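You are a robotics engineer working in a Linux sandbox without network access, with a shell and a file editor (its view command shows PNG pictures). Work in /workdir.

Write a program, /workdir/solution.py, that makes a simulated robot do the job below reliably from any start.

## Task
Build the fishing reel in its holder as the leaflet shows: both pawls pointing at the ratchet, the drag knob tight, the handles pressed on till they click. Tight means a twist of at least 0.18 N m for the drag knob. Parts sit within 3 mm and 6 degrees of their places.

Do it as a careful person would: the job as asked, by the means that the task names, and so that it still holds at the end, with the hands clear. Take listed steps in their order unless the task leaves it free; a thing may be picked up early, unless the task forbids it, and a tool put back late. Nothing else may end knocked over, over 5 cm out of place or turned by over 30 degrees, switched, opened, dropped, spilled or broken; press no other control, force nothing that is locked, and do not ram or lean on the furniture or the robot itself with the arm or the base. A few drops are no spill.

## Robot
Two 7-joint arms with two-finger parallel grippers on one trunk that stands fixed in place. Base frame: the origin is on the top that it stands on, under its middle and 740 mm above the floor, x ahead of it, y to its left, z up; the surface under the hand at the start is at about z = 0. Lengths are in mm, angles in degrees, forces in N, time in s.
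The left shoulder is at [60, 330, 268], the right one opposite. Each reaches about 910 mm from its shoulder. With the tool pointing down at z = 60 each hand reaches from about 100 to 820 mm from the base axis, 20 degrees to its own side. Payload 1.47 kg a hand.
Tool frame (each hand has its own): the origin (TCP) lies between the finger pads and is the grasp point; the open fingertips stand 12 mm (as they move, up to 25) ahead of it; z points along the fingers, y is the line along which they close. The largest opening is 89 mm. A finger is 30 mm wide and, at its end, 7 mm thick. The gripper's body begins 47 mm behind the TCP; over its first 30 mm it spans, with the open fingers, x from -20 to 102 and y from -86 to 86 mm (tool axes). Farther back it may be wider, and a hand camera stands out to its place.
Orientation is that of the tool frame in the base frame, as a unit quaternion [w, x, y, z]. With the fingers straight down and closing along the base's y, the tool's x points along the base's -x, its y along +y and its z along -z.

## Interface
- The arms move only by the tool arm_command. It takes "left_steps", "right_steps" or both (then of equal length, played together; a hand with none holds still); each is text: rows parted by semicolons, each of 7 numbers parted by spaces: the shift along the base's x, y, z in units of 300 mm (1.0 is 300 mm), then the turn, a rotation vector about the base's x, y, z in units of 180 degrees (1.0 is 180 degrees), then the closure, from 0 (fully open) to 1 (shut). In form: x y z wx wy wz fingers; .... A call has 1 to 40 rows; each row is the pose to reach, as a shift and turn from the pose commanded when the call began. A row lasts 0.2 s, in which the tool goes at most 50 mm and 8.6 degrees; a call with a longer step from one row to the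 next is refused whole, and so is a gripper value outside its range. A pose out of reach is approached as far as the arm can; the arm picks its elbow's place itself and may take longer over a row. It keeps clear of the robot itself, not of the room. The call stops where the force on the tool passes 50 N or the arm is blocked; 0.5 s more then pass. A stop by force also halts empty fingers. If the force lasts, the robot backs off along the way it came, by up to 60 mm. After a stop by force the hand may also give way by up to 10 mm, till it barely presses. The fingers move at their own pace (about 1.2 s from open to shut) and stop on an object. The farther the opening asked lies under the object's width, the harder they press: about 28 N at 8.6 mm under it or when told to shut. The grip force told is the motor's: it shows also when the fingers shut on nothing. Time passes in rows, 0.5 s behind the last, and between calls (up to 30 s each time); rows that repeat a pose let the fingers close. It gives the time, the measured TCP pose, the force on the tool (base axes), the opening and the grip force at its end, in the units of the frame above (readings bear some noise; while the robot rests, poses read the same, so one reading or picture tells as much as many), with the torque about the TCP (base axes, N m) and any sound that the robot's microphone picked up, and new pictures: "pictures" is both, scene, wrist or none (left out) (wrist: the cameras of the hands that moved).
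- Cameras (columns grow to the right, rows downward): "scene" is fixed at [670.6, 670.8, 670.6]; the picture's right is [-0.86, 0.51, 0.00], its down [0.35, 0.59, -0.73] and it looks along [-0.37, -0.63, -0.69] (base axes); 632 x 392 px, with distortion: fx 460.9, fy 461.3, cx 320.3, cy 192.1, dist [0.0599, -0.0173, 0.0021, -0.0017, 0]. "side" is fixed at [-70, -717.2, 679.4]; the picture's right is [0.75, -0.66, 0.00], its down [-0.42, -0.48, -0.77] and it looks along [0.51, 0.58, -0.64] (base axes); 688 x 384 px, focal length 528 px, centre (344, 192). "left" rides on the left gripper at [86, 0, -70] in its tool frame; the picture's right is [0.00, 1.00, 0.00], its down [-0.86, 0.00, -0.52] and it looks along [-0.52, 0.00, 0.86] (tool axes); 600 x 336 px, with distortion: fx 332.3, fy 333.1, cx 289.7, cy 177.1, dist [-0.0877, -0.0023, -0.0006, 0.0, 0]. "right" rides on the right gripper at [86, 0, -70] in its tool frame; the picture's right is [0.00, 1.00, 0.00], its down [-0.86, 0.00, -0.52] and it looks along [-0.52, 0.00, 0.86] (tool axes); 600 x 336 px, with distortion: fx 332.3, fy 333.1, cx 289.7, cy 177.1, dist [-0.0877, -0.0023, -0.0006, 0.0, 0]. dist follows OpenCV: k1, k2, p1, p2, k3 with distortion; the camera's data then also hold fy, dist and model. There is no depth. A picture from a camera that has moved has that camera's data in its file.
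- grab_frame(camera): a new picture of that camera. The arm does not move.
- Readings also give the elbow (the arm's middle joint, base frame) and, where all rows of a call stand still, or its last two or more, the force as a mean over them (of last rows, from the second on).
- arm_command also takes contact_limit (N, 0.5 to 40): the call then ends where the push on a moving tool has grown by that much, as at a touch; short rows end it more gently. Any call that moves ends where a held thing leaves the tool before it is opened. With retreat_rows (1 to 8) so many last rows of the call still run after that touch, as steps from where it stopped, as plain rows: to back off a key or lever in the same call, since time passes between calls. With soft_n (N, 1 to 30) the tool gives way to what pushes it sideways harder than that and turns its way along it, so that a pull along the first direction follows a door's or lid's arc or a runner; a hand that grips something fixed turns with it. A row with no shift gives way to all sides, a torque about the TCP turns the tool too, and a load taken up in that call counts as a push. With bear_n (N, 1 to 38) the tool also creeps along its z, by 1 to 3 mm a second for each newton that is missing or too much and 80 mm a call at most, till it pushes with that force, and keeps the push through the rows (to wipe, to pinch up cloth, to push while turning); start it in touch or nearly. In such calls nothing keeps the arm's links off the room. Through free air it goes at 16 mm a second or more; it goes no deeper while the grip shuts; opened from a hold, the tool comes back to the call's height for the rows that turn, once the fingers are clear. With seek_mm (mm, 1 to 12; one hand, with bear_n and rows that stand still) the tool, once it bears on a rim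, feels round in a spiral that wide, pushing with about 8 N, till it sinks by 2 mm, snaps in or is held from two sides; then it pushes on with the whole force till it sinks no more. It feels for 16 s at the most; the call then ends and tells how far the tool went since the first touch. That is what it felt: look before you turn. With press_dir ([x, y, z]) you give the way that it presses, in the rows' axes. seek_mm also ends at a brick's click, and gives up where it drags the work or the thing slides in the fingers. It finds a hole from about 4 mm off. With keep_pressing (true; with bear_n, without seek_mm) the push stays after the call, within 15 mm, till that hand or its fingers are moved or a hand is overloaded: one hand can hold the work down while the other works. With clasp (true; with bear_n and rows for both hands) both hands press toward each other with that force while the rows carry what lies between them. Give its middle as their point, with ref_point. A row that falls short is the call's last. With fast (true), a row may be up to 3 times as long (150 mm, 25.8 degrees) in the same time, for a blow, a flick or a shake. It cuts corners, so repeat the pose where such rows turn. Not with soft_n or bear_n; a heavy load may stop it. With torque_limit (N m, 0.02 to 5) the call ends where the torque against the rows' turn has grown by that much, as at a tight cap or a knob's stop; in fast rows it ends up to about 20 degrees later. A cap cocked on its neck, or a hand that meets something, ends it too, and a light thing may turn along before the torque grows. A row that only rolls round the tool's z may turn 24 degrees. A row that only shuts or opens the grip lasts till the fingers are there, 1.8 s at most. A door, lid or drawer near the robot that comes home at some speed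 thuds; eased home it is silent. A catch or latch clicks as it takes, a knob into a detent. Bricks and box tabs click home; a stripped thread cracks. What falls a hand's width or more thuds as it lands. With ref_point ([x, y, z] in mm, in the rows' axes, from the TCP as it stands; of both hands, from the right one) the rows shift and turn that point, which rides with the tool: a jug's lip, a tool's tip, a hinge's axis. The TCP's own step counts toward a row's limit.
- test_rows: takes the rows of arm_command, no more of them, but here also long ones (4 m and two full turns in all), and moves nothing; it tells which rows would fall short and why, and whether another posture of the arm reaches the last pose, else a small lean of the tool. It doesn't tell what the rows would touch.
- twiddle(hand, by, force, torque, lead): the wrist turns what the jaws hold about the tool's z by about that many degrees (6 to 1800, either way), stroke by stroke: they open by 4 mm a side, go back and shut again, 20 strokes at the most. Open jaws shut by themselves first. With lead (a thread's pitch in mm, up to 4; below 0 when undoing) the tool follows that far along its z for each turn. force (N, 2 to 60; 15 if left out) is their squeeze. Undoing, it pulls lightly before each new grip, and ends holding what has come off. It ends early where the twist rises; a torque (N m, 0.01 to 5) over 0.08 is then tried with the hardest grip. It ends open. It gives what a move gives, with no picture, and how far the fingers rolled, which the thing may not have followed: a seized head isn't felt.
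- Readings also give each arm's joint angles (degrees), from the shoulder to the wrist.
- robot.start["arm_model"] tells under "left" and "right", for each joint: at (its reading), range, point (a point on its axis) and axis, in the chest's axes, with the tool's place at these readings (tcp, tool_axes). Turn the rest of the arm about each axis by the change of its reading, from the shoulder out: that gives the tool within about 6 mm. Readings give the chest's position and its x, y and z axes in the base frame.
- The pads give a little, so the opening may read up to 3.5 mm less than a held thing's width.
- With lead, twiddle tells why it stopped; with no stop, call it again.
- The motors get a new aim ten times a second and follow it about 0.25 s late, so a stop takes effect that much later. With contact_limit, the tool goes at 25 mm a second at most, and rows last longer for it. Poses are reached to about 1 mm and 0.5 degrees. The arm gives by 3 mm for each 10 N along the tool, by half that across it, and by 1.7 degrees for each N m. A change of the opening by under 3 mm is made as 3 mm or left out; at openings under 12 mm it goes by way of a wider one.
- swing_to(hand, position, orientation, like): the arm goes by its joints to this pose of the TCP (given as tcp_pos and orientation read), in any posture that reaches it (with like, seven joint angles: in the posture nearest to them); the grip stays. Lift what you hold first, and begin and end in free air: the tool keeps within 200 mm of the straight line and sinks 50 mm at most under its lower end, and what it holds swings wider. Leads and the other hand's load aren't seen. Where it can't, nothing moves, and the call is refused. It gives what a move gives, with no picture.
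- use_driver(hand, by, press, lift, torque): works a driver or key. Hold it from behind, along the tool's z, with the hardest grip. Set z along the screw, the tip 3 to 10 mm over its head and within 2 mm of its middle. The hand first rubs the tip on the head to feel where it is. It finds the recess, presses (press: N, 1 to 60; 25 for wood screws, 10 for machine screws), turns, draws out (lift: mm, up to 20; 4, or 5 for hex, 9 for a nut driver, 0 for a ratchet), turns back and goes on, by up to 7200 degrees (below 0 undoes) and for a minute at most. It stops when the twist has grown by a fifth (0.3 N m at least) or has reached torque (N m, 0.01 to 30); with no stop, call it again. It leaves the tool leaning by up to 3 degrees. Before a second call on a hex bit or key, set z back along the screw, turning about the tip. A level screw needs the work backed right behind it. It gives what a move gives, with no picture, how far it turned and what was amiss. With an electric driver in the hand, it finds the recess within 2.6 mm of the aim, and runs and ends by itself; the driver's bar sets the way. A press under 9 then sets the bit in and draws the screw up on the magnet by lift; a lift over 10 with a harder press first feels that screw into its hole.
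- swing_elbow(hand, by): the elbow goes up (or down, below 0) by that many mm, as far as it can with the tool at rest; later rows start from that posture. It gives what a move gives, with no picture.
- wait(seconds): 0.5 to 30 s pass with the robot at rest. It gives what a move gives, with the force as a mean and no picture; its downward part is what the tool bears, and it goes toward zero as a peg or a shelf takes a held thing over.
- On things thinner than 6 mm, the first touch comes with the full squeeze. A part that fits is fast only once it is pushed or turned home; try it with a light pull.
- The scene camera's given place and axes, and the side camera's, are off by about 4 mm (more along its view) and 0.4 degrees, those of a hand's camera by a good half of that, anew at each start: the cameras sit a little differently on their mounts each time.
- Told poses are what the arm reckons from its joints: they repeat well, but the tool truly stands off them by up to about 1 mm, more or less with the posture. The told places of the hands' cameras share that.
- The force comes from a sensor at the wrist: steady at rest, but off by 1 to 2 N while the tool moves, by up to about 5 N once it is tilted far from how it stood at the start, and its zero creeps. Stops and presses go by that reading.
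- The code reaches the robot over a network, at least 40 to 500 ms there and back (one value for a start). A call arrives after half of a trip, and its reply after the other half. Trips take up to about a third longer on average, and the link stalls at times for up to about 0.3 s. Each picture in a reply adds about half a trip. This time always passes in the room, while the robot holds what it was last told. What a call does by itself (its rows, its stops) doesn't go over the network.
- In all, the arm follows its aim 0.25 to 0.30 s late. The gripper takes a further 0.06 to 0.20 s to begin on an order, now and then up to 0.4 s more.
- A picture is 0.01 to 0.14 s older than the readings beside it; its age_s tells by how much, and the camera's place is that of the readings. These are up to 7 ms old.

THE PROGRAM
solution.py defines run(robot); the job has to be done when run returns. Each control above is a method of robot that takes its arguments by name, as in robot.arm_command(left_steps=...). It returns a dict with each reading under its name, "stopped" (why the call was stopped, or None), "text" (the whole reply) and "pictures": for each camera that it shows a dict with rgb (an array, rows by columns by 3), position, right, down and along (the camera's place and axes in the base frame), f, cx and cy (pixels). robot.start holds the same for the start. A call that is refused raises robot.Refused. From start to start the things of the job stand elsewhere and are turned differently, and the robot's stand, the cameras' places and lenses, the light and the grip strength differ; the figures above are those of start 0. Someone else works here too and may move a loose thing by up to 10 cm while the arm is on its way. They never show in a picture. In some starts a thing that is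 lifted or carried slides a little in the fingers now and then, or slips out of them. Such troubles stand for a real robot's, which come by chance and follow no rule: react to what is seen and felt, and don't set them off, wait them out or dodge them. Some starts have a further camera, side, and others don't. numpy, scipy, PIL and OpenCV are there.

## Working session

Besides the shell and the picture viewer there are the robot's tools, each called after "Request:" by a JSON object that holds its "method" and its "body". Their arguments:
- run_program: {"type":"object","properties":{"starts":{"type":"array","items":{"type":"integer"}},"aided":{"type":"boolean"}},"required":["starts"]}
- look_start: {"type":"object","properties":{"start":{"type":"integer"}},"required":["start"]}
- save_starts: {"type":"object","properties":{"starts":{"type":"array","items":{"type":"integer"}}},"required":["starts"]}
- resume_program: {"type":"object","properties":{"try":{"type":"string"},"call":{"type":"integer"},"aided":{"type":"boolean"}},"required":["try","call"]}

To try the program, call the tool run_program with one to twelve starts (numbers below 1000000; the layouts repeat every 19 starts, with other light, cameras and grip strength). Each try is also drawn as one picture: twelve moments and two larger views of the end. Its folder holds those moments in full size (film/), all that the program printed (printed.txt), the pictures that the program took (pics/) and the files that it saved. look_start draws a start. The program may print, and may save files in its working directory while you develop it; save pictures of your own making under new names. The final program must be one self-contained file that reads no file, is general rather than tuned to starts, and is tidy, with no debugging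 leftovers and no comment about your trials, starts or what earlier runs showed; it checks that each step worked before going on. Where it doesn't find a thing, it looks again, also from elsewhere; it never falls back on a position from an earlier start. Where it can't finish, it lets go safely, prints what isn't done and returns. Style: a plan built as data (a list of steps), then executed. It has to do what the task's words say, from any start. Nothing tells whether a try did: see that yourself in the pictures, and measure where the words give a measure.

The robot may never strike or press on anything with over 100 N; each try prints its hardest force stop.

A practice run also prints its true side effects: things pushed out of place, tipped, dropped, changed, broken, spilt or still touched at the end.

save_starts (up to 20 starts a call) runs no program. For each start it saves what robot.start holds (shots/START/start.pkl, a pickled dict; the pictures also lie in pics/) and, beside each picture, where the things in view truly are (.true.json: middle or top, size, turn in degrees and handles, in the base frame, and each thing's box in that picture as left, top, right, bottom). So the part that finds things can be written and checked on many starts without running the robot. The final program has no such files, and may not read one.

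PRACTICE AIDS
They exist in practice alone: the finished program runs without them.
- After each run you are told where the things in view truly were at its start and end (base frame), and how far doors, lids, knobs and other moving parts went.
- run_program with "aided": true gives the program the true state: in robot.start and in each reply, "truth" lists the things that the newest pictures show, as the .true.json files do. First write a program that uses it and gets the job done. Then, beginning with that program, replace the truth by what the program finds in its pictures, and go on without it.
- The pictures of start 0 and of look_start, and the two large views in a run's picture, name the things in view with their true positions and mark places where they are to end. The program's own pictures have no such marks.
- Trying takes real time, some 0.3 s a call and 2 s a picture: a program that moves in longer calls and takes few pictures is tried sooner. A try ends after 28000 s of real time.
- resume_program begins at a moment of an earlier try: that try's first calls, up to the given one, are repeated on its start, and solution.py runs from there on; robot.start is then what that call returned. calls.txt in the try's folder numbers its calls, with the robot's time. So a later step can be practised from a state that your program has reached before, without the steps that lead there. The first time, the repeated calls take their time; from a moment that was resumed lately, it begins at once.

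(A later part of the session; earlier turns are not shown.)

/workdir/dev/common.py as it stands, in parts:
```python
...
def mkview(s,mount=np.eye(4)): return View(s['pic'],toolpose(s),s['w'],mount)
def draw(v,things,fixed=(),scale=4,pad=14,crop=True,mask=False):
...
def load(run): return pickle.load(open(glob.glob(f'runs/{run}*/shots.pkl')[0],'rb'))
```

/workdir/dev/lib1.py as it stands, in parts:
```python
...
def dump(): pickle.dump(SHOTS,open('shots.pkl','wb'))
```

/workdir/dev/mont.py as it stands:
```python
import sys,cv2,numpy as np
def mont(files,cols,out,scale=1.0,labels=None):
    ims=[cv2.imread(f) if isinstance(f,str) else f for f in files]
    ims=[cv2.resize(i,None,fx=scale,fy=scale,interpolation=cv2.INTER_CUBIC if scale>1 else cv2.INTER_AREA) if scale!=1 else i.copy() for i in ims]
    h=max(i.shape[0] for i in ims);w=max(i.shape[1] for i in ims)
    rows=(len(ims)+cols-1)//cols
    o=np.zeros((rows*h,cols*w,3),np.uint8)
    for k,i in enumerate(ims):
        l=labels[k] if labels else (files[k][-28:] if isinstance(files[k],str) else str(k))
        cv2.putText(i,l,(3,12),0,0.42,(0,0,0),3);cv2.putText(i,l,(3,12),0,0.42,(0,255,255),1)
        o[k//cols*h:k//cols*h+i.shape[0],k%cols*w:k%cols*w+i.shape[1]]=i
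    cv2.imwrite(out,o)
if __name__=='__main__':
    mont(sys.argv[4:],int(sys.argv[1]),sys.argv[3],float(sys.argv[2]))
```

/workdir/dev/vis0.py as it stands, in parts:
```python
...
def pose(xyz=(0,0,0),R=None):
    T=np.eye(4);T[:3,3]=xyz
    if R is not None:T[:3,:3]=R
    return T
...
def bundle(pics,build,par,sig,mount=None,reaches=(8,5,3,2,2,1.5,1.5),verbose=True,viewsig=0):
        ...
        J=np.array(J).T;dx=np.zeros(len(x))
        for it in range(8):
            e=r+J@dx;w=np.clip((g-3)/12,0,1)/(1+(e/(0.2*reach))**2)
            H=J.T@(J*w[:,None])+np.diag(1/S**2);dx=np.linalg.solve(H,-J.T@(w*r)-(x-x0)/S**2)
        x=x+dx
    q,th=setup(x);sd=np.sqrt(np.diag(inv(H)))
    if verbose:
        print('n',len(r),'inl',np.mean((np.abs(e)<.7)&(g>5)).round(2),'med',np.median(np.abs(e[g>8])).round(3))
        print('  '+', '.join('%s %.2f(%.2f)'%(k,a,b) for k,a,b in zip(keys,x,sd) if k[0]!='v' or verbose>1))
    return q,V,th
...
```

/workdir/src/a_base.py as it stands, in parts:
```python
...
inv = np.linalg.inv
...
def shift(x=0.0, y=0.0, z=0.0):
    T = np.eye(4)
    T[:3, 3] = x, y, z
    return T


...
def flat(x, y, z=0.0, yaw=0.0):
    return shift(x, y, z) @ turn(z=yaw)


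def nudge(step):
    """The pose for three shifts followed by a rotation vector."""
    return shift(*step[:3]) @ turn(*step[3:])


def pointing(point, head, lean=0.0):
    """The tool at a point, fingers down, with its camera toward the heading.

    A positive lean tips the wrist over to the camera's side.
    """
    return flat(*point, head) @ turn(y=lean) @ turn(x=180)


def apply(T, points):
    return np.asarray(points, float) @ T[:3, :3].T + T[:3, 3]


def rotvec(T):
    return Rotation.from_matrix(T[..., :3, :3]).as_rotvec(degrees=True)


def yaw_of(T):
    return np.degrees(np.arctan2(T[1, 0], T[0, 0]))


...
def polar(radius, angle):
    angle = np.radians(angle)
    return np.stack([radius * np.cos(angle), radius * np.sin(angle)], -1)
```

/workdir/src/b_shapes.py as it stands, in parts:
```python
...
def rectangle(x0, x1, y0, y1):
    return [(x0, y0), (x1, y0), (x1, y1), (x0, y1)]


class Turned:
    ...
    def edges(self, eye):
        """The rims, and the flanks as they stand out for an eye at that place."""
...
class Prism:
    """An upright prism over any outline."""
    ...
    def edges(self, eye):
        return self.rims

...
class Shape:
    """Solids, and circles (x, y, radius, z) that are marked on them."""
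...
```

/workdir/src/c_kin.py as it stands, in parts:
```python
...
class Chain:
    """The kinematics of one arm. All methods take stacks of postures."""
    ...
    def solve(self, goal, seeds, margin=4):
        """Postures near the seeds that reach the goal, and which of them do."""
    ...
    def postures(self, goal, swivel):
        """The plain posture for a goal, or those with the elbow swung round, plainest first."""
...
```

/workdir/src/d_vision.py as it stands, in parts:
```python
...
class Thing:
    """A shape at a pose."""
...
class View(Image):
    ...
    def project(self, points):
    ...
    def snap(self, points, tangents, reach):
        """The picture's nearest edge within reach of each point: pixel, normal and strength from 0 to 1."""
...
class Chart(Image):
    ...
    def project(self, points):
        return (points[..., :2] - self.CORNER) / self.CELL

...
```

View /workdir/dev/a.png

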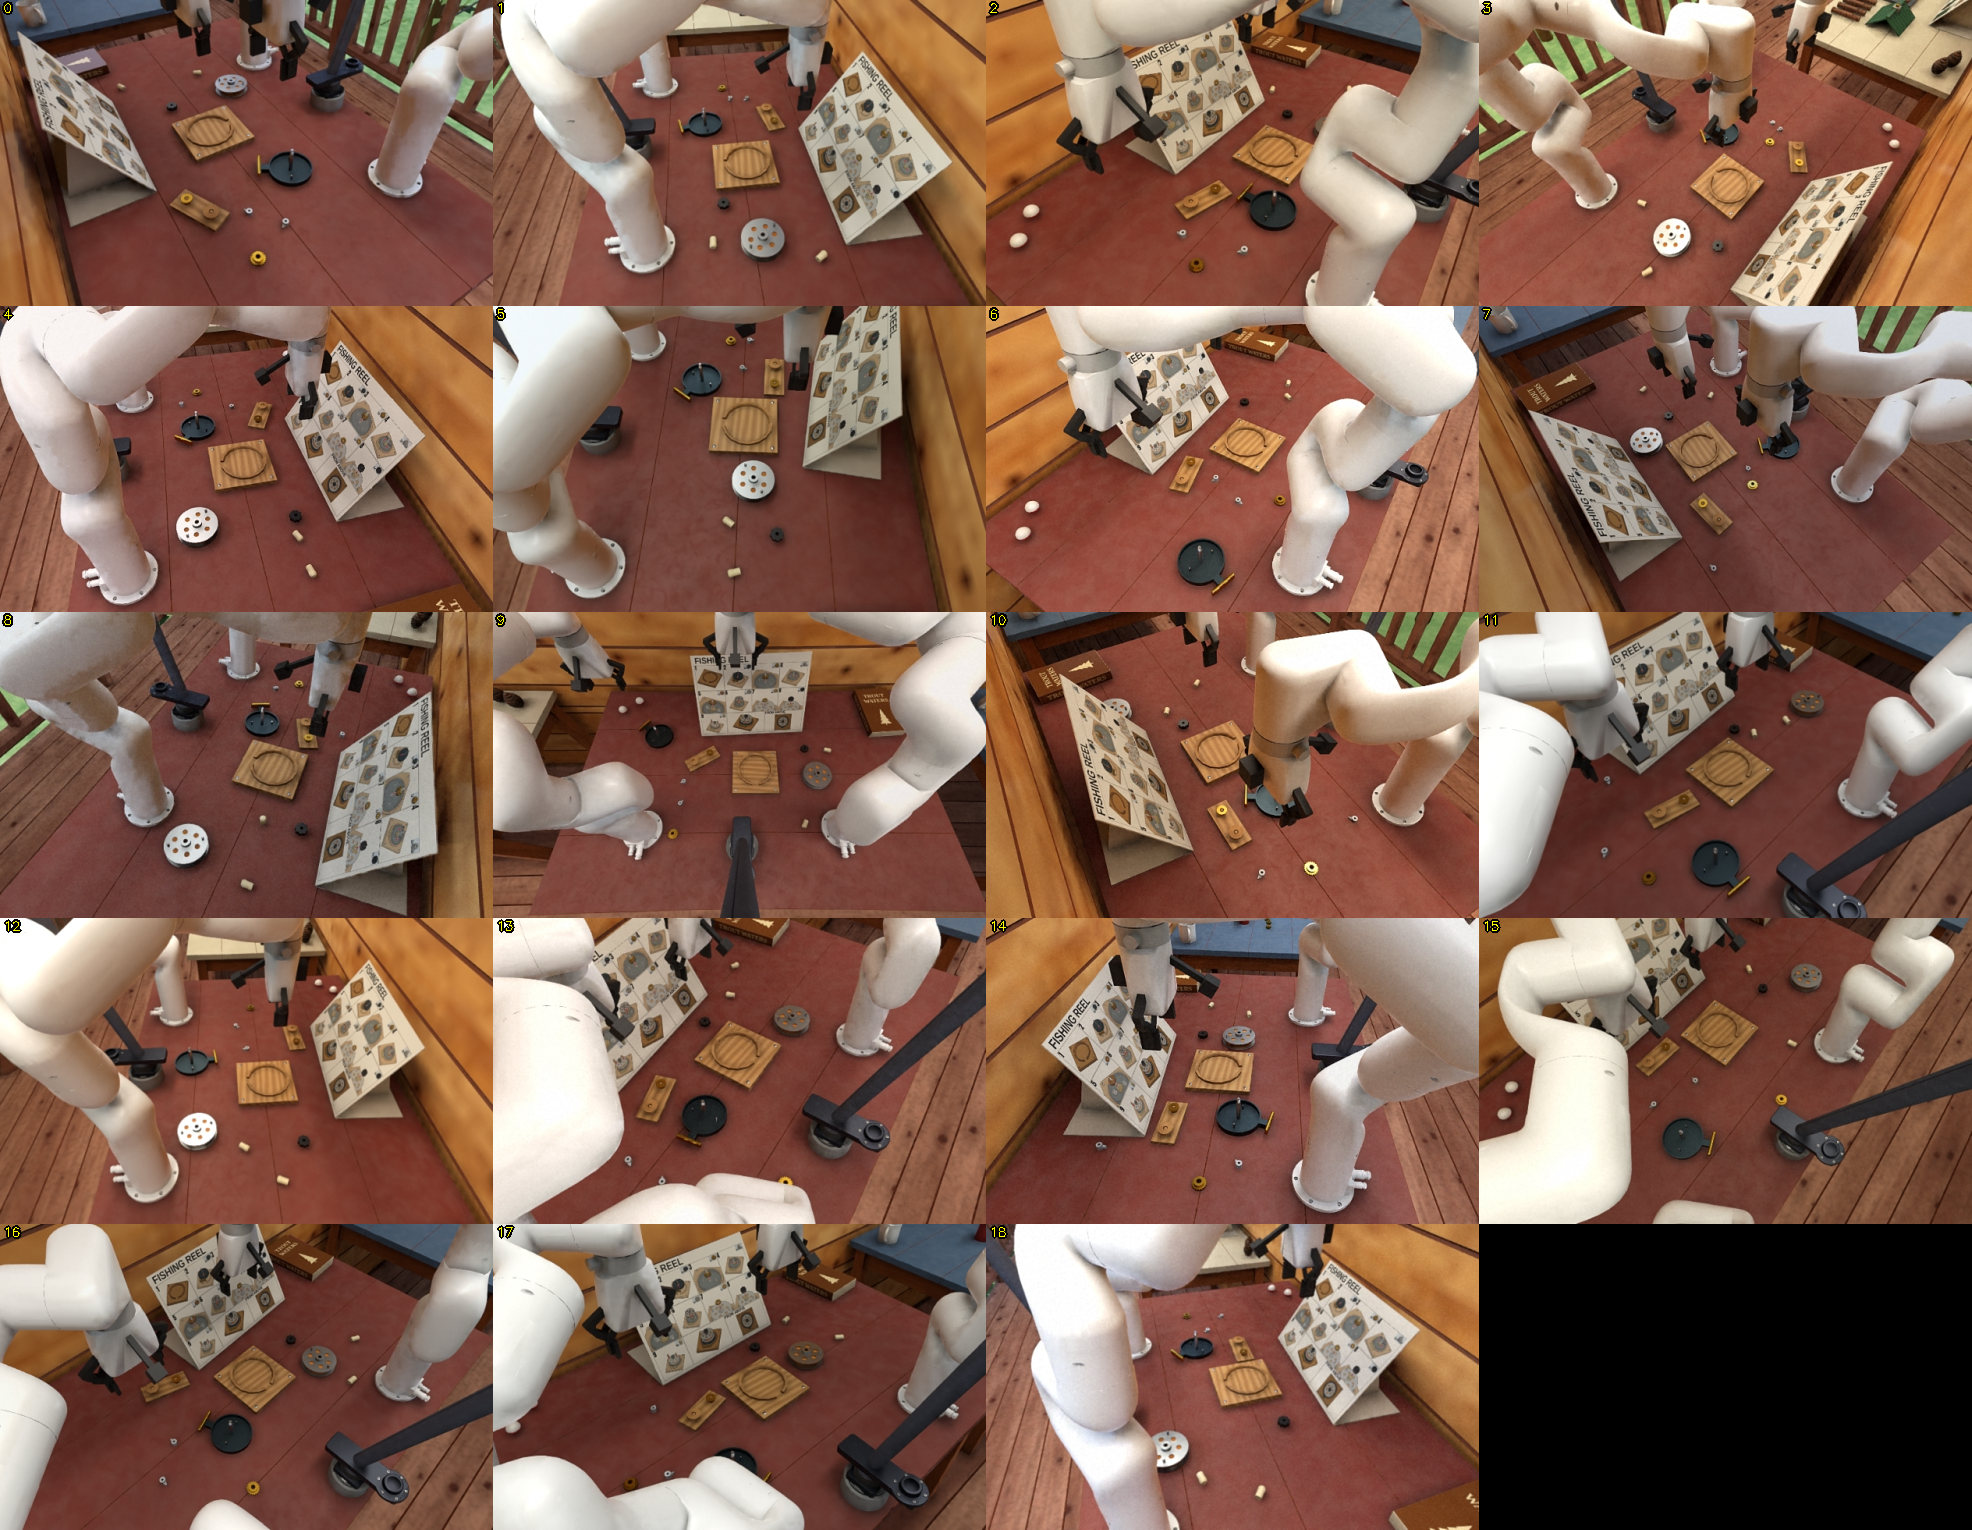

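```bash
cd /workdir && cat > dev/e6.py <<'E'
import pickle,time
SH=[];LOG=[]
def run(robot):
    st={'r':robot.start};r=robot.start;chest=shift(*r['chest position'])
    C={s:Chain(r['arm_model'][s],chest) for s in('left','right')}
    def swing(side,T):
        q=C[side].postures(T,0)
        if not len(q): q=C[side].postures(T,1)
        x=Rotation.from_matrix(T[:3,:3]).as_quat();t=time.time()
        st['r']=robot.swing_to(hand=side,position=[float(v) for v in T[:3,3]],orientation=[float(v) for v in (x[3],*x[:3])],like=[float(v) for v in q[0]])
    def look(side,tag):
        g=robot.grab_frame(camera=side);r=st['r']
        SH.append(dict(tag=tag,side=side,pic=g['pictures'][side],p=r[side+'_tcp_pos'],q=r[side+'_orientation'],w=r[side+'_width'],J=r[side+'_joint angles'],truth=g.get('truth')))
    up={s+'_steps':';'.join('0 0 %f 0 0 0 0'%((350-r[s+'_tcp_pos'][2])/300*k/4) for k in(1,2,3,4)) for s in C}
    r=robot.arm_command(**up)
    park={s:pointing((149,k*574,320),0) for s,k in(('left',1),('right',-1))}
    swing('left',park['left'])
    H=np.array(HH[round(robot.start['left_tcp_pos'][0])]) if 0 else np.array([375,-50,16.])
    def view(side,dist,head,lean):
        T=pointing((0,0,0),head,lean);T[:3,3]=H-apply(T,np.array([86.,0,-70])+dist*np.array([-.5171,0,.8559]))-[0,0,0];T[:2,3]+=polar(-dist*0.1,head);swing(side,T);look(side,'holder')
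    for side,k in(('right',1),('left',-1)):
        for d,h,l in((200,0,0),(200,100,0),(200,-60,0),(220,170,0),(230,0,-31),(230,110,-31),(380,20,-31),(380,110,-10),(170,45,10)):
            view(side,d,k*h,l)
        rng=np.random.default_rng(1);T=pointing((375,-50,130),30*k);swing(side,T);cmd=T[:3,3].copy()
        def go(d,n,tag,hold=0,**kw):
            d=np.array(d,float);cmd[:]+=d
            st['r']=r=robot.arm_command(**{side+'_steps':';'.join('%f %f %f 0 0 0 0'%tuple(d*min(i,n)/n/300) for i in range(1,n+1+hold))},**kw)
            LOG.append((side,tag,d,np.array(r[side+'_tcp_pos'])-cmd,r[side+'_orientation'],r['clock']))
        go((0,0,0),1,'still');go((0,0,0),3,'still')
        for i in range(6): go((*rng.normal(0,.5,2),0),1,'lat',1)
        for i in range(6): go((*rng.normal(0,.5,2),-6),1,'lat+z',1)
        for i in range(6): go((*rng.normal(0,.5,2),6),3,'lat+z slow',0)
        for i in range(3):
            go((0,0,-60),30,'desc2');go((0,0,0),2,'still');go((0,0,60),2,'up',1)
        for i in range(2):
            go((0,0,-60),30,'desc2 cl',contact_limit=3);go((0,0,0),2,'still');go((0,0,60),2,'up',1)
        for i in range(5): go((0,0,-3),2,'desc3 cl',contact_limit=3)
        for i in range(5): go((0.3,0,0),1,'x.3')
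        for i in range(4): go((0,0,-3),2,'desc3 cl hold',2,contact_limit=3)
        go((0,0,150),4,'up');swing(side,park[side])
    pickle.dump(SH,open('shots.pkl','wb'));pickle.dump(LOG,open('log.pkl','wb'))
E
cat src/a_base.py src/c_kin.py dev/e6.py > solution.py
```

```text
(no output)
```

Request:
{"method": "run_program", "body": {"starts": [0,19,38], "aided": true}}

```text
start 0: the program ran to its end; ended at 250 s after 142 calls; force stops 0; side effects: none; picture: runs/012_start0/film.png
truly, at the start (base frame, mm): reel frame middle [275.0, 171.0, 37.0], turned 59.0 degrees; brass ratchet middle [462.0, 346.0, 7.0], turned -123.0 degrees; steel pawl middle [369.0, 306.0, 6.0], turned 28.0 degrees; steel pawl middle [421.0, 236.0, 6.0], turned -69.0 degrees; cork washer middle [497.0, 206.0, 23.0], turned -63.0 degrees; reel spool middle [215.0, -217.0, 19.0], turned -46.0 degrees; brass washer middle [528.0, 143.0, 22.0], turned -63.0 degrees; drag knob middle [420.0, -219.0, 8.0], turned -32.0 degrees; reel handle middle [271.0, -356.0, 8.0], turned -37.0 degrees; reel handle middle [519.0, -404.0, 8.0], turned -73.0 degrees; fishing reel leaflet middle [667.0, -141.0, 133.0], turned -91.0 degrees; peg board middle [512.0, 174.0, 12.0], turned -63.0 degrees
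truly, at the end (base frame, mm): reel frame middle [275.0, 171.0, 37.0], turned 59.0 degrees; brass ratchet middle [462.0, 346.0, 7.0], turned -123.0 degrees; steel pawl middle [369.0, 306.0, 6.0], turned 28.0 degrees; steel pawl middle [421.0, 236.0, 6.0], turned -69.0 degrees; cork washer middle [497.0, 206.0, 23.0], turned -63.0 degrees; reel spool middle [215.0, -217.0, 19.0], turned -46.0 degrees; brass washer middle [528.0, 143.0, 22.0], turned -63.0 degrees; drag knob middle [420.0, -219.0, 8.0], turned -32.0 degrees; reel handle middle [271.0, -356.0, 8.0], turned -37.0 degrees; reel handle middle [519.0, -404.0, 8.0], turned -73.0 degrees

start 19: the program ran to its end; ended at 272 s after 142 calls; force stops 0; side effects: none; picture: runs/012_start19/film.png
truly, at the start (base frame, mm): reel frame middle [275.0, 171.0, 37.0], turned 59.0 degrees; brass ratchet middle [462.0, 346.0, 7.0], turned -123.0 degrees; steel pawl middle [369.0, 306.0, 6.0], turned 28.0 degrees; steel pawl middle [421.0, 236.0, 6.0], turned -69.0 degrees; cork washer middle [497.0, 206.0, 23.0], turned -63.0 degrees; reel spool middle [216.0, -217.0, 19.0], turned -46.0 degrees; brass washer middle [528.0, 143.0, 22.0], turned -63.0 degrees; drag knob middle [420.0, -218.0, 8.0], turned -32.0 degrees; reel handle middle [271.0, -356.0, 8.0], turned -37.0 degrees; reel handle middle [519.0, -404.0, 8.0], turned -73.0 degrees; fishing reel leaflet middle [667.0, -140.0, 133.0], turned -91.0 degrees; peg board middle [512.0, 174.0, 12.0], turned -63.0 degrees
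truly, at the end (base frame, mm): reel frame middle [275.0, 171.0, 37.0], turned 59.0 degrees; brass ratchet middle [462.0, 346.0, 7.0], turned -123.0 degrees; steel pawl middle [369.0, 306.0, 6.0], turned 28.0 degrees; steel pawl middle [421.0, 236.0, 6.0], turned -69.0 degrees; cork washer middle [497.0, 206.0, 23.0], turned -63.0 degrees; reel spool middle [216.0, -217.0, 19.0], turned -46.0 degrees; brass washer middle [528.0, 143.0, 22.0], turned -63.0 degrees; drag knob middle [420.0, -218.0, 8.0], turned -32.0 degrees; reel handle middle [271.0, -356.0, 8.0], turned -37.0 degrees; reel handle middle [519.0, -404.0, 8.0], turned -73.0 degrees

start 38: the program crashed; ended at 125 s after 73 calls; force stops 0; side effects: none; picture: runs/012_start38/film.png
truly, at the start (base frame, mm): reel frame middle [275.0, 171.0, 37.0], turned 59.0 degrees; brass ratchet middle [462.0, 346.0, 7.0], turned -123.0 degrees; steel pawl middle [369.0, 306.0, 6.0], turned 28.0 degrees; steel pawl middle [421.0, 236.0, 6.0], turned -69.0 degrees; cork washer middle [497.0, 206.0, 23.0], turned -63.0 degrees; reel spool middle [216.0, -217.0, 19.0], turned -46.0 degrees; brass washer middle [528.0, 143.0, 22.0], turned -63.0 degrees; drag knob middle [420.0, -218.0, 8.0], turned -32.0 degrees; reel handle middle [271.0, -356.0, 8.0], turned -37.0 degrees; reel handle middle [519.0, -404.0, 8.0], turned -73.0 degrees; fishing reel leaflet middle [667.0, -140.0, 133.0], turned -91.0 degrees; peg board middle [512.0, 174.0, 12.0], turned -63.0 degrees
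truly, at the end (base frame, mm): reel frame middle [275.0, 171.0, 37.0], turned 59.0 degrees; brass ratchet middle [462.0, 346.0, 7.0], turned -123.0 degrees; steel pawl middle [369.0, 306.0, 6.0], turned 28.0 degrees; steel pawl middle [421.0, 236.0, 6.0], turned -69.0 degrees; cork washer middle [497.0, 206.0, 23.0], turned -63.0 degrees; reel spool middle [216.0, -217.0, 19.0], turned -46.0 degrees; brass washer middle [528.0, 143.0, 22.0], turned -63.0 degrees; drag knob middle [420.0, -218.0, 8.0], turned -32.0 degrees; reel handle middle [271.0, -356.0, 8.0], turned -37.0 degrees; reel handle middle [519.0, -404.0, 8.0], turned -73.0 degrees
Traceback (most recent call last):
  File "solution.py", line 211, in run
    view(side,d,k*h,l)
    ~~~~^^^^^^^^^^^^^^
  File "solution.py", line 208, in view
    T=pointing((0,0,0),head,lean);T[:3,3]=H-apply(T,np.array([86.,0,-70])+dist*np.array([-.5171,0,.8559]))-[0,0,0];T[:2,3]+=polar(-dist*0.1,head);swing(side,T);look(side,'holder')
                                                                                                                                                  ~~~~~^^^^^^^^
  File "solution.py", line 198, in swing
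    st['r']=robot.swing_to(hand=side,position=[float(v) for v in T[:3,3]],orientation=[float(v) for v in (x[3],*x[:3])],like=[float(v) for v in q[0]])
            ~~~~~~~~~~~~~~^^^^^^^^^^^^^^^^^^^^^^^^^^^^^^^^^^^^^^^^^^^^^^^^^^^^^^^^^^^^^^^^^^^^^^^^^^^^^^^^^^^^^^^^^^^^^^^^^^^^^^^^^^^^^^^^^^^^^^^^^^^^
Refused: it found no way there; nothing moved
```

```bash
cd /workdir && python3 - <<'E'
exec(open('dev/common.py').read())
for k,sd in ((0,'right'),(19,'left')):
    L=pickle.load(open(f'runs/012_start{k}/log.pkl','rb'));t=0
    for s,tag,d,e,q,c in L:
        if s==sd: print(tag.ljust(14),d,'err',e,round(c-t,1))
        t=c
E
tail -3 runs/012_start38/calls.txt | cut -c1-400
```

```text
still          [0. 0. 0.] err [-0.3 -0.1  0.2] 43.6
still          [0. 0. 0.] err [-0.3 -0.1  0.1] 1.2
lat            [0.17 0.41 0.  ] err [-0.47 -0.51  0.1 ] 1.0
lat            [ 0.17 -0.65  0.  ] err [ 0.26 -0.16  0.1 ] 1.0
lat            [0.45 0.22 0.  ] err [-0.09 -0.38  0.1 ] 1.1
lat            [-0.27  0.29  0.  ] err [0.58 0.03 0.2 ] 1.0
lat            [0.18 0.15 0.  ] err [ 0.4  -0.22  0.2 ] 1.0
lat            [0.01 0.27 0.  ] err [ 0.38 -0.49  0.2 ] 1.0
lat+z          [-0.37 -0.08 -6.  ] err [-0.25 -0.11 -0.4 ] 1.0
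lat+z          [-0.24  0.3  -6.  ] err [ 0.39 -0.31 -0.3 ] 1.0
lat+z          [ 0.02 -0.15 -6.  ] err [-0.03 -0.37 -0.3 ] 1.1
lat+z          [-0.39 -0.13 -6.  ] err [ 0.26 -0.34 -0.5 ] 1.0
lat+z          [ 0.   -0.14 -6.  ] err [ 0.16 -0.5   0.2 ] 1.0
lat+z          [ 0.65  0.5  -6.  ] err [-0.09 -0.1  -0.4 ] 1.0
lat+z slow     [-1.36 -0.94  6.  ] err [-0.43  0.24  0.  ] 1.2
lat+z slow     [-0.09 -0.21  6.  ] err [-0.25  0.35  0.7 ] 1.2
lat+z slow     [0.11 0.11 6.  ] err [-0.45  0.04  0.1 ] 1.2
lat+z slow     [ 1.06 -0.56  6.  ] err [-0.21 -0.2  -0.2 ] 1.3
lat+z slow     [-0.19  1.02  6.  ] err [-0.12 -0.12  0.  ] 1.2
lat+z slow     [0.32 0.33 6.  ] err [0.05 0.45 0.  ] 1.2
desc2          [  0.   0. -60.] err [-0.25  0.05 -0.2 ] 6.6
still          [0. 0. 0.] err [-0.25  0.05 -0.1 ] 1.0
up             [ 0.  0. 60.] err [-0.45 -0.25  0.6 ] 1.2
desc2          [  0.   0. -60.] err [ 0.25 -0.15  0.  ] 6.7
still          [0. 0. 0.] err [ 0.35 -0.15  0.2 ] 1.0
up             [ 0.  0. 60.] err [0.05 0.15 0.4 ] 1.2
desc2          [  0.   0. -60.] err [-0.25  0.15 -0.1 ] 6.6
still          [0. 0. 0.] err [-0.15  0.25  0.2 ] 1.0
up             [ 0.  0. 60.] err [0.05 0.35 0.6 ] 1.2
desc2 cl       [  0.   0. -60.] err [-0.25  0.25 -0.3 ] 6.7
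still          [0. 0. 0.] err [-0.15  0.35 -0.2 ] 1.0
up             [ 0.  0. 60.] err [ 0.05 -0.15  0.2 ] 1.2
desc2 cl       [  0.   0. -60.] err [ 0.35 -0.35 -0.4 ] 6.6
still          [0. 0. 0.] err [ 0.45 -0.25 -0.1 ] 1.0
up             [ 0.  0. 60.] err [0.05 0.15 0.2 ] 1.2
desc3 cl       [ 0.  0. -3.] err [ 0.15 -0.05 -0.4 ] 1.1
desc3 cl       [ 0.  0. -3.] err [-0.05  0.05 -0.2 ] 1.0
desc3 cl       [ 0.  0. -3.] err [-0.25 -0.05 -0.5 ] 1.0
desc3 cl       [ 0.  0. -3.] err [-0.15  0.25  0.3 ] 1.0
desc3 cl       [ 0.  0. -3.] err [ 0.05  0.25 -0.3 ] 1.0
x.3            [0.3 0.  0. ] err [-0.25  0.25 -0.2 ] 0.9
x.3            [0.3 0.  0. ] err [-0.55  0.25 -0.2 ] 0.8
x.3            [0.3 0.  0. ] err [ 0.35 -0.45  0.  ] 0.8
x.3            [0.3 0.  0. ] err [-0.05 -0.35 -0.1 ] 0.8
x.3            [0.3 0.  0. ] err [-0.35 -0.35  0.  ] 0.8
desc3 cl hold  [ 0.  0. -3.] err [-0.35 -0.15  0.1 ] 1.4
desc3 cl hold  [ 0.  0. -3.] err [-0.25 -0.15 -0.2 ] 1.4
desc3 cl hold  [ 0.  0. -3.] err [-0.15  0.15 -0.3 ] 1.5
desc3 cl hold  [ 0.  0. -3.] err [ 0.05  0.15 -0.4 ] 1.4
up             [  0.   0. 150.] err [-0.15 -0.55  0.1 ] 1.4
still          [0. 0. 0.] err [ 0.2 -0.4 -0.1] 44.3
still          [0. 0. 0.] err [ 0.2 -0.4 -0.1] 1.4
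lat            [0.17 0.41 0.  ] err [ 0.03 -0.81 -0.1 ] 1.1
lat            [ 0.17 -0.65  0.  ] err [-0.14 -0.16 -0.1 ] 1.2
lat            [0.45 0.22 0.  ] err [-0.59 -0.28 -0.1 ] 1.2
lat            [-0.27  0.29  0.  ] err [-0.32 -0.57 -0.1 ] 1.1
lat            [0.18 0.15 0.  ] err [ 0.2   0.28 -0.4 ] 1.2
lat            [0.01 0.27 0.  ] err [ 0.18 -0.09 -0.4 ] 1.1
lat+z          [-0.37 -0.08 -6.  ] err [-0.35  0.39  0.2 ] 1.2
lat+z          [-0.24  0.3  -6.  ] err [-0.41  0.19 -0.1 ] 1.2
lat+z          [ 0.02 -0.15 -6.  ] err [0.37 0.03 0.  ] 1.1
lat+z          [-0.39 -0.13 -6.  ] err [ 0.16 -0.74 -0.4 ] 1.2
lat+z          [ 0.   -0.14 -6.  ] err [-0.54 -0.3  -0.6 ] 1.1
lat+z          [ 0.65  0.5  -6.  ] err [ 0.11 -0.3   0.1 ] 1.2
lat+z slow     [-1.36 -0.94  6.  ] err [ 0.07 -0.06  0.  ] 1.4
lat+z slow     [-0.09 -0.21  6.  ] err [-0.55 -0.65  0.  ] 1.3
lat+z slow     [0.11 0.11 6.  ] err [-0.25 -0.46  0.2 ] 1.4
lat+z slow     [ 1.06 -0.56  6.  ] err [-0.01  0.5   0.1 ] 1.3
lat+z slow     [-0.19  1.02  6.  ] err [-0.02 -0.72  0.9 ] 1.4
lat+z slow     [0.32 0.33 6.  ] err [ 0.15 -0.25 -0.1 ] 1.4
desc2          [  0.   0. -60.] err [0.05 0.25 0.  ] 6.7
still          [0. 0. 0.] err [0.15 0.15 0.3 ] 1.2
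up             [ 0.  0. 60.] err [-0.35 -0.55  0.5 ] 1.3
desc2          [  0.   0. -60.] err [ 0.05 -0.25 -0.4 ] 6.8
still          [0. 0. 0.] err [ 0.05 -0.35  0.  ] 1.2
up             [ 0.  0. 60.] err [-0.05  0.25  0.4 ] 1.3
desc2          [  0.   0. -60.] err [-0.05 -0.85  0.1 ] 6.8
still          [0. 0. 0.] err [-0.15 -0.75  0.1 ] 1.1
up             [ 0.  0. 60.] err [-0.25  0.15 -0.2 ] 1.4
desc2 cl       [  0.   0. -60.] err [ 0.35 -0.35 -0.1 ] 6.8
still          [0. 0. 0.] err [ 0.35 -0.35  0.2 ] 1.1
up             [ 0.  0. 60.] err [-0.35  0.05  0.1 ] 1.4
desc2 cl       [  0.   0. -60.] err [ 0.05 -0.35 -0.3 ] 6.7
still          [0. 0. 0.] err [ 0.15 -0.45  0.1 ] 1.2
up             [ 0.  0. 60.] err [-0.45  0.15 -0.1 ] 1.4
desc3 cl       [ 0.  0. -3.] err [-0.65  0.05 -0.1 ] 1.1
desc3 cl       [ 0.  0. -3.] err [-0.35 -0.25 -0.2 ] 1.2
desc3 cl       [ 0.  0. -3.] err [-0.25 -0.05 -0.3 ] 1.2
desc3 cl       [ 0.  0. -3.] err [-0.15 -0.45 -0.1 ] 1.1
desc3 cl       [ 0.  0. -3.] err [-0.15 -0.25 -0.4 ] 1.2
x.3            [0.3 0.  0. ] err [-0.45 -0.25 -0.1 ] 0.9
x.3            [0.3 0.  0. ] err [-0.75 -0.25 -0.2 ] 1.0
x.3            [0.3 0.  0. ] err [ 0.35  0.05 -0.3 ] 1.0
x.3            [0.3 0.  0. ] err [-0.05 -0.05 -0.3 ] 0.9
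x.3            [0.3 0.  0. ] err [-0.35 -0.05 -0.3 ] 1.1
desc3 cl hold  [ 0.  0. -3.] err [-0.25 -0.45 -0.3 ] 1.5
desc3 cl hold  [ 0.  0. -3.] err [-0.25 -0.25  0.4 ] 1.6
desc3 cl hold  [ 0.  0. -3.] err [-0.25 -0.55  0.1 ] 1.6
desc3 cl hold  [ 0.  0. -3.] err [-0.65 -0.15  0.2 ] 1.5
up             [  0.   0. 150.] err [-0.55  0.25  0.8 ] 1.6
70 120.3 s arm_command
71 121.6 s arm_command
72 124.5 s swing_to
```

```bash
cd /workdir && cat dev/geo3.py; cat dev/geo4.py | head -60; cat dev/geo5.py | head -40
```

```text
import sys,pickle;sys.path.insert(0,'dev')
from vis0 import *
from mont import mont
S4=pickle.load(open('runs/006_start4/shots.pkl','rb'));S3=pickle.load(open('runs/007_start3/shots.pkl','rb'))
def P(S,t): return [s['pic'] for s in S if s['tag']==t]
def holder(q):
    A=np.radians(np.linspace(-q['g'],q['g'],17))
    poly=[(q['ro']*np.cos(a),q['ro']*np.sin(a)) for a in A]+[(q['ri']*np.cos(a),q['ri']*np.sin(a)) for a in A[::-1]]
    sh=Shape(prisms=[(box(q['x0'],q['x1'],-q['w'],q['w']),q['z0'],q['h']),(poly,q['h'],q['zr'])],rings=[(x,y,q['sr'],q['sz']) for x in (q['x0']+q['si'],q['x1']-q['si']) for y in (q['w']-q['si'],q['si']-q['w'])],step=3)
    return [(sh,place(q))]
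par=dict(x=374.5,y=-49.6,yaw=0.4,x0=-94.2,x1=79.3,w=84.3,h=14,z0=0,sr=4.3,sz=16,si=12.5,ri=59.6,ro=66.8,zr=23,g=169)
M={}
for nm,pics,xy in (('4R',P(S4,'holder'),(374.5,-49.6)),('3R',P(S3,'holder'),(392,-5)),('3L',P(S3,'holderL'),(392,-5))):
    best=None
    if nm=='3R':
        v=View(pics[0]);im=v.ortho((380,0),14,150,1);cv2.imwrite('dev/c.png',im[...,::-1])
        m=(im[...,1].astype(int)>im[...,0]*0.62)&(im[...,2]<im[...,1]*0.8);n,l,st,ce=cv2.connectedComponentsWithStats(m.astype(np.uint8));k=1+st[1:,4].argmax()
        X0=(380+st[k,0]+st[k,2]/2-150+7.4,150-st[k,1]-st[k,3]/2);print(X0)
    if nm[0]=='3': xy=X0
    q,V,th=bundle(pics,holder,dict(par,x=xy[0],y=xy[1]),dict(x=9,y=9,yaw=3),reaches=(10,8,6,4,3,2,2,1.5,1.5))
    M[nm]=[q['m%d'%i] for i in range(6)]
M['4L']=[0.55,0.75,-1.5,0.03,0.05,0.17]
pickle.dump(M,open('dev/M.pkl','wb'))
exec(open('dev/geo3.py').read().split('M={}')[0])
M=pickle.load(open('dev/M.pkl','rb'))
for nm,pics in (('3R',P(S3,'holder')),('3L',P(S3,'holderL'))):
    p=dict(par,x=375.2,y=-49.6);p.update({'m%d'%i:M[nm][i] for i in range(6)})
    sig={k:3 for k in par};sig['z0']=.01
    q,V,th=bundle(pics,holder,p,sig,reaches=(3,2,2,1.5,1.5))
def knob(q):
    A=np.linspace(0,2*np.pi,32,endpoint=False)
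    r=np.tile([q['r0'],q['r1'],q['r2'],q['r1']],8)
    return [(Shape(prisms=[(np.c_[r*np.cos(A),r*np.sin(A)],q['z0'],q['h'])],rings=[(0,0,q['hr'],q['h'])],step=1),place(q))]
def spool(q):
    return [(Shape(lathes=[(0,0,[(q['R'],q['z0']),(q['R'],q['z1'])]),(0,0,[(q['R'],q['f0']),(q['R'],q['f1'])]),(0,0,[(q['hub'],q['f1']),(q['hub'],q['h'])])]+[(s*q['px'],0,[(q['pr'],q['f1']),(q['pr'],q['pz']),(q['per'],q['ph'])]) for s in (1,-1)],
      rings=[(0,0,q['hr'],q['h'])]+[(q['oR']*np.cos(a),q['oR']*np.sin(a),q['or'],q['f1']) for a in np.radians(np.arange(30,390,60))],step=1.5),place(q))]
def ratchet(q):
    A=np.linspace(0,2*np.pi,40,endpoint=False);r=np.tile([q['r0'],q['r1']],20)
    return [(Shape(lathes=[(0,0,[(q['hub'],q['gz']),(q['hub'],q['h'])])],prisms=[(np.c_[r*np.cos(A),r*np.sin(A)],q['z0'],q['gz'])],rings=[(0,0,q['hr'],q['h'])],step=1),place(q))]
def handle(q):
    T=pose([q['x'],q['y'],q['z']],rotv([0,0,q['yaw']])@rotv([0,q['tilt'],0]))@pose([0,0,-13])
    return [(Shape(lathes=[(0,0,[(q['r0'],0),(q['r1'],q['z1']),(q['r2'],q['z2']),(q['r3'],q['h'])])],rings=[(0,0,q['hr'],0)],step=1),T)]
def pawl(q):
    return [(Shape(lathes=[(0,0,[(q['r'],q['z0']),(q['r'],q['h'])])],prisms=[([(5,-q['w0']),(q['L'],-q['w1']),(q['L'],q['w1']),(5,q['w0'])],q['z0'],q['nh'])],rings=[(0,0,q['hr'],q['h'])],step=.8),place(q))]
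def board(q):
    return [(Shape(prisms=[(box(-q['a'],q['a'],-q['b'],q['b']),0,q['h'])],rings=[(s*q['px'],0,q['pr'],q['ph']) for s in (1,-1)],step=2),place(q)),
      (Shape(lathes=[(0,0,[(q['cr'],q['c0']),(q['cr'],q['c1'])])],rings=[(0,0,q['ch'],q['c1'])],step=1),place(q)@pose([-q['px'],0,0])),
      (Shape(lathes=[(0,0,[(q['br'],q['b0']),(q['br'],q['b1'])])],rings=[(0,0,q['bh'],q['b1'])],step=1),place(q)@pose([q['px'],0,0]))]
ims=[]
def go(pics,b,par,m,n=3,sc=5,**fix):
    print(b.__name__);sig={k:1.5 for k in par};sig.update(x=3,y=3,yaw=10);sig.update(fix)
    q,V,th=bundle(pics,b,par,sig,mount=m,reaches=(5,4,3,2,2))
    q,V,th=bundle(pics,b,q,sig,mount=m,reaches=(2,2,1.5,1.5),viewsig=.2,verbose=1)
    ims.extend(draw(v,th,scale=sc) for v in V[:n])
go(P(S3,'drag knob'),knob,dict(x=475,y=-219,yaw=-41,r0=16,r1=15,r2=13.5,z0=0,h=16,hr=4),M['3R'],4)
go(P(S3,'brass ratchet'),ratchet,dict(x=372,y=184,yaw=-113,r0=16,r1=13.5,z0=0,h=13,hr=5.5,hub=11,gz=6),M['3L'],4)
go(P(S4,'pawl'),pawl,dict(x=386.2,y=227.2,yaw=45,r=7,z0=0,h=12,hr=2.8,L=15,w0=4,w1=1,nh=6),M['4L'],4,6)
go(P(S4,'handle'),handle,dict(x=462,y=-407,z=8,yaw=100,tilt=88,r0=7.5,r1=7.5,z1=12,r2=8.5,z2=22,r3=6,h=26,hr=3),M['4R'],4,h=.1)
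mont(ims,4,'dev/a.png');ims=[]
go(P(S3,'reel spool'),spool,dict(x=358,y=-285,yaw=-112,R=51,z0=0,z1=3,f0=22,f1=25,hub=12,h=37,hr=5.5,px=41,pr=2.5,pz=35,per=2,ph=37,oR=29,**{'or':6}),M['3R'],4,3)
go(P(S4,'board'),board,dict(x=474,y=161,yaw=-116,a=65,b=28,h=10,px=35,pr=3.5,ph=24,cr=18,c0=20,c1=25,ch=5.5,br=13,b0=20,b1=24,bh=5.3),M['4L'],2,2.5)
mont(ims,3,'dev/b.png')
exec(open('dev/geo3.py').read().split('M={}')[0])
M=pickle.load(open('dev/M.pkl','rb'));M2={}
for nm,pics,xy in (('4R',P(S4,'holder'),(374.5,-49.6)),('3R',P(S3,'holder'),(375.2,-49.6)),('3L',P(S3,'holderL'),(375.2,-49.6))):
    p=dict(par,x=xy[0],y=xy[1],h=16,z0=0,zr=25,sz=18)
    sig={k:3 for k in par};sig['h']=.01
    q,V,th=bundle(pics,holder,p,sig,reaches=(6,4,3,2,2,1.5,1.5));M2[nm]=[q['m%d'%i] for i in range(6)]
pickle.dump(M2,open('dev/M2.pkl','wb'))
```

```bash
cd /workdir && cat >> dev/common.py <<'E'
def vismask(v,t,others):
    P,_=t.shape.edges(apply(inv(t.pose),v.eye));Q,_=v.edges(t,others)
    s=set(map(tuple,Q));return np.array([tuple(p) in s for p in P])
def refine(sets,build,par,sig,reaches=(6,4,3,2,2,1.5,1.5),verbose=True,viewsig=0):
    """sets: list of (views, mount or None); build(q,i)->things"""
    par=dict(par);sig=dict(sig)
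    for i,(V,m) in enumerate(sets):
        if m is None:
            for k in range(6): par.setdefault(f'm{i}_{k}',0);sig[f'm{i}_{k}']=2.5 if k<3 else .25
        if viewsig:
            for j in range(len(V)):
                for c in range(3): par[f'v{i}_{j}_{c}']=0;sig[f'v{i}_{j}_{c}']=viewsig
    keys=list(sig);x0=np.array([par[k] for k in keys],float);x=x0.copy();S=np.array([sig[k] for k in keys],float)
    def setup(x,only=None):
        q=dict(par);q.update(zip(keys,x));out=[]
        for i,(V,m) in enumerate(sets):
            th=build(q,i);M=nudge([q[f'm{i}_{k}'] for k in range(6)]) if m is None else m
            for j,v in enumerate(V):
                v.pose=shift(*[q.get(f'v{i}_{j}_{c}',0) for c in range(3)])@v.told@M;out+=[(v,t,[o for o in th if o is not t]) for t in th]
        return q,out
    for reach in reaches:
        q,L=setup(x);obs=[]
        for v,t,o in L:
            k=vismask(v,t,o);P,Tn=t.shape.edges(apply(inv(t.pose),v.eye))
            obs.append((k,*v.snap(apply(t.pose,P[k]),Tn[k]@t.pose[:3,:3].T,reach)) if k.any() else None)
        def res(x):
            q,L=setup(x);return np.concatenate([((v.project(apply(t.pose,t.shape.edges(apply(inv(t.pose),v.eye))[0][o[0]]))-o[1])*o[2]).sum(1) for (v,t,_),o in zip(L,obs) if o])
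        r=res(x);g=np.concatenate([o[3] for o in obs if o]);J=[]
        for i in range(len(x)):
            try: J.append((res(x+1e-5*np.eye(len(x))[i])-r)/1e-5)
            except IndexError: J.append(-(res(x-1e-5*np.eye(len(x))[i])-r)/1e-5)
        J=np.array(J).T;dx=np.zeros(len(x))
        for it in range(8):
            e=r+J@dx;w=g/(1+(e/(0.25*reach))**2)
            H=J.T@(J*w[:,None])+np.diag(1/S**2);dx=np.linalg.solve(H,-J.T@(w*r)-(x-x0)/S**2)
        x=x+dx
    q,L=setup(x);sd=np.sqrt(np.diag(inv(H)))
    if verbose:
        print('n',len(r),'met',np.mean(g*np.exp(-.5*(e/.7)**2)).round(2),'med',np.median(np.abs(e[g>.5])).round(3))
        print('  '+', '.join('%s %.2f(%.2f)'%(k,a,b) for k,a,b in zip(keys,x,sd) if k[0]!='v' or verbose>1))
    return q,L
E
cat > dev/geo6.py <<'E'
exec(open('dev/common.py').read())
def holder(q,i):
    R=np.linspace(-q['g'],q['g'],17)
    sh=Shape(Prism(rectangle(q['x0'],q['x1'],-q['w'],q['w']),q['z0'],q['h']),Prism(np.vstack([polar(q['ro'],R),polar(q['ri'],R[::-1])]),q['h'],q['zr']),
       marks=[(x,y,q['sr'],q['sz']) for x in (q['x0']+q['si'],q['x1']-q['si']) for y in (q['w']-q['si'],q['si']-q['w'])])
    return [Thing(sh,flat(q['x'],q['y'],q['z'],q['yaw']))]
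par=dict(x=375,y=-50,z=0,yaw=0.1,x0=-94.2,x1=79.3,w=84.3,h=16,z0=0,sr=4.3,sz=18,si=12.5,ri=59.6,ro=66.8,zr=25,g=169)
ims=[]
for k in (0,19):
    S=load(f'012_start{k}/')
    for sd in('right','left'):
        V=[mkview(s) for s in S if s['side']==sd];t0=time.time()
        th=Thing(HOLDER,flat(376,-48,0,1));M=fit(V,[(th,[5,5,.3,0,0,3])],mount=np.eye(4),reaches=(10,8,6,4,3,2,1.5,1.5))
        print(k,sd,th.pose[:3,3],yaw_of(th.pose).round(2),M[:3,3],rotvec(M),round(time.time()-t0,1))
        sig={a:2 for a in par};sig['h']=.01
        q,L=refine([(V,None)],holder,dict(par,**{f'm0_{i}':a for i,a in enumerate([*M[:3,3],*rotvec(M)])}),sig,reaches=(3,2,1.5,1.5))
    ims+=[draw(L[i][0],[L[i][1]],scale=3) for i in (0,4)]
mont(ims,2,'dev/a.png')
E
python3 dev/geo6.py
```

```text
Traceback (most recent call last):
  File "/workdir/dev/geo6.py", line 10, in <module>
    S=load(f'012_start{k}/')
  File "<string>", line 20, in load
IndexError: list index out of range
```

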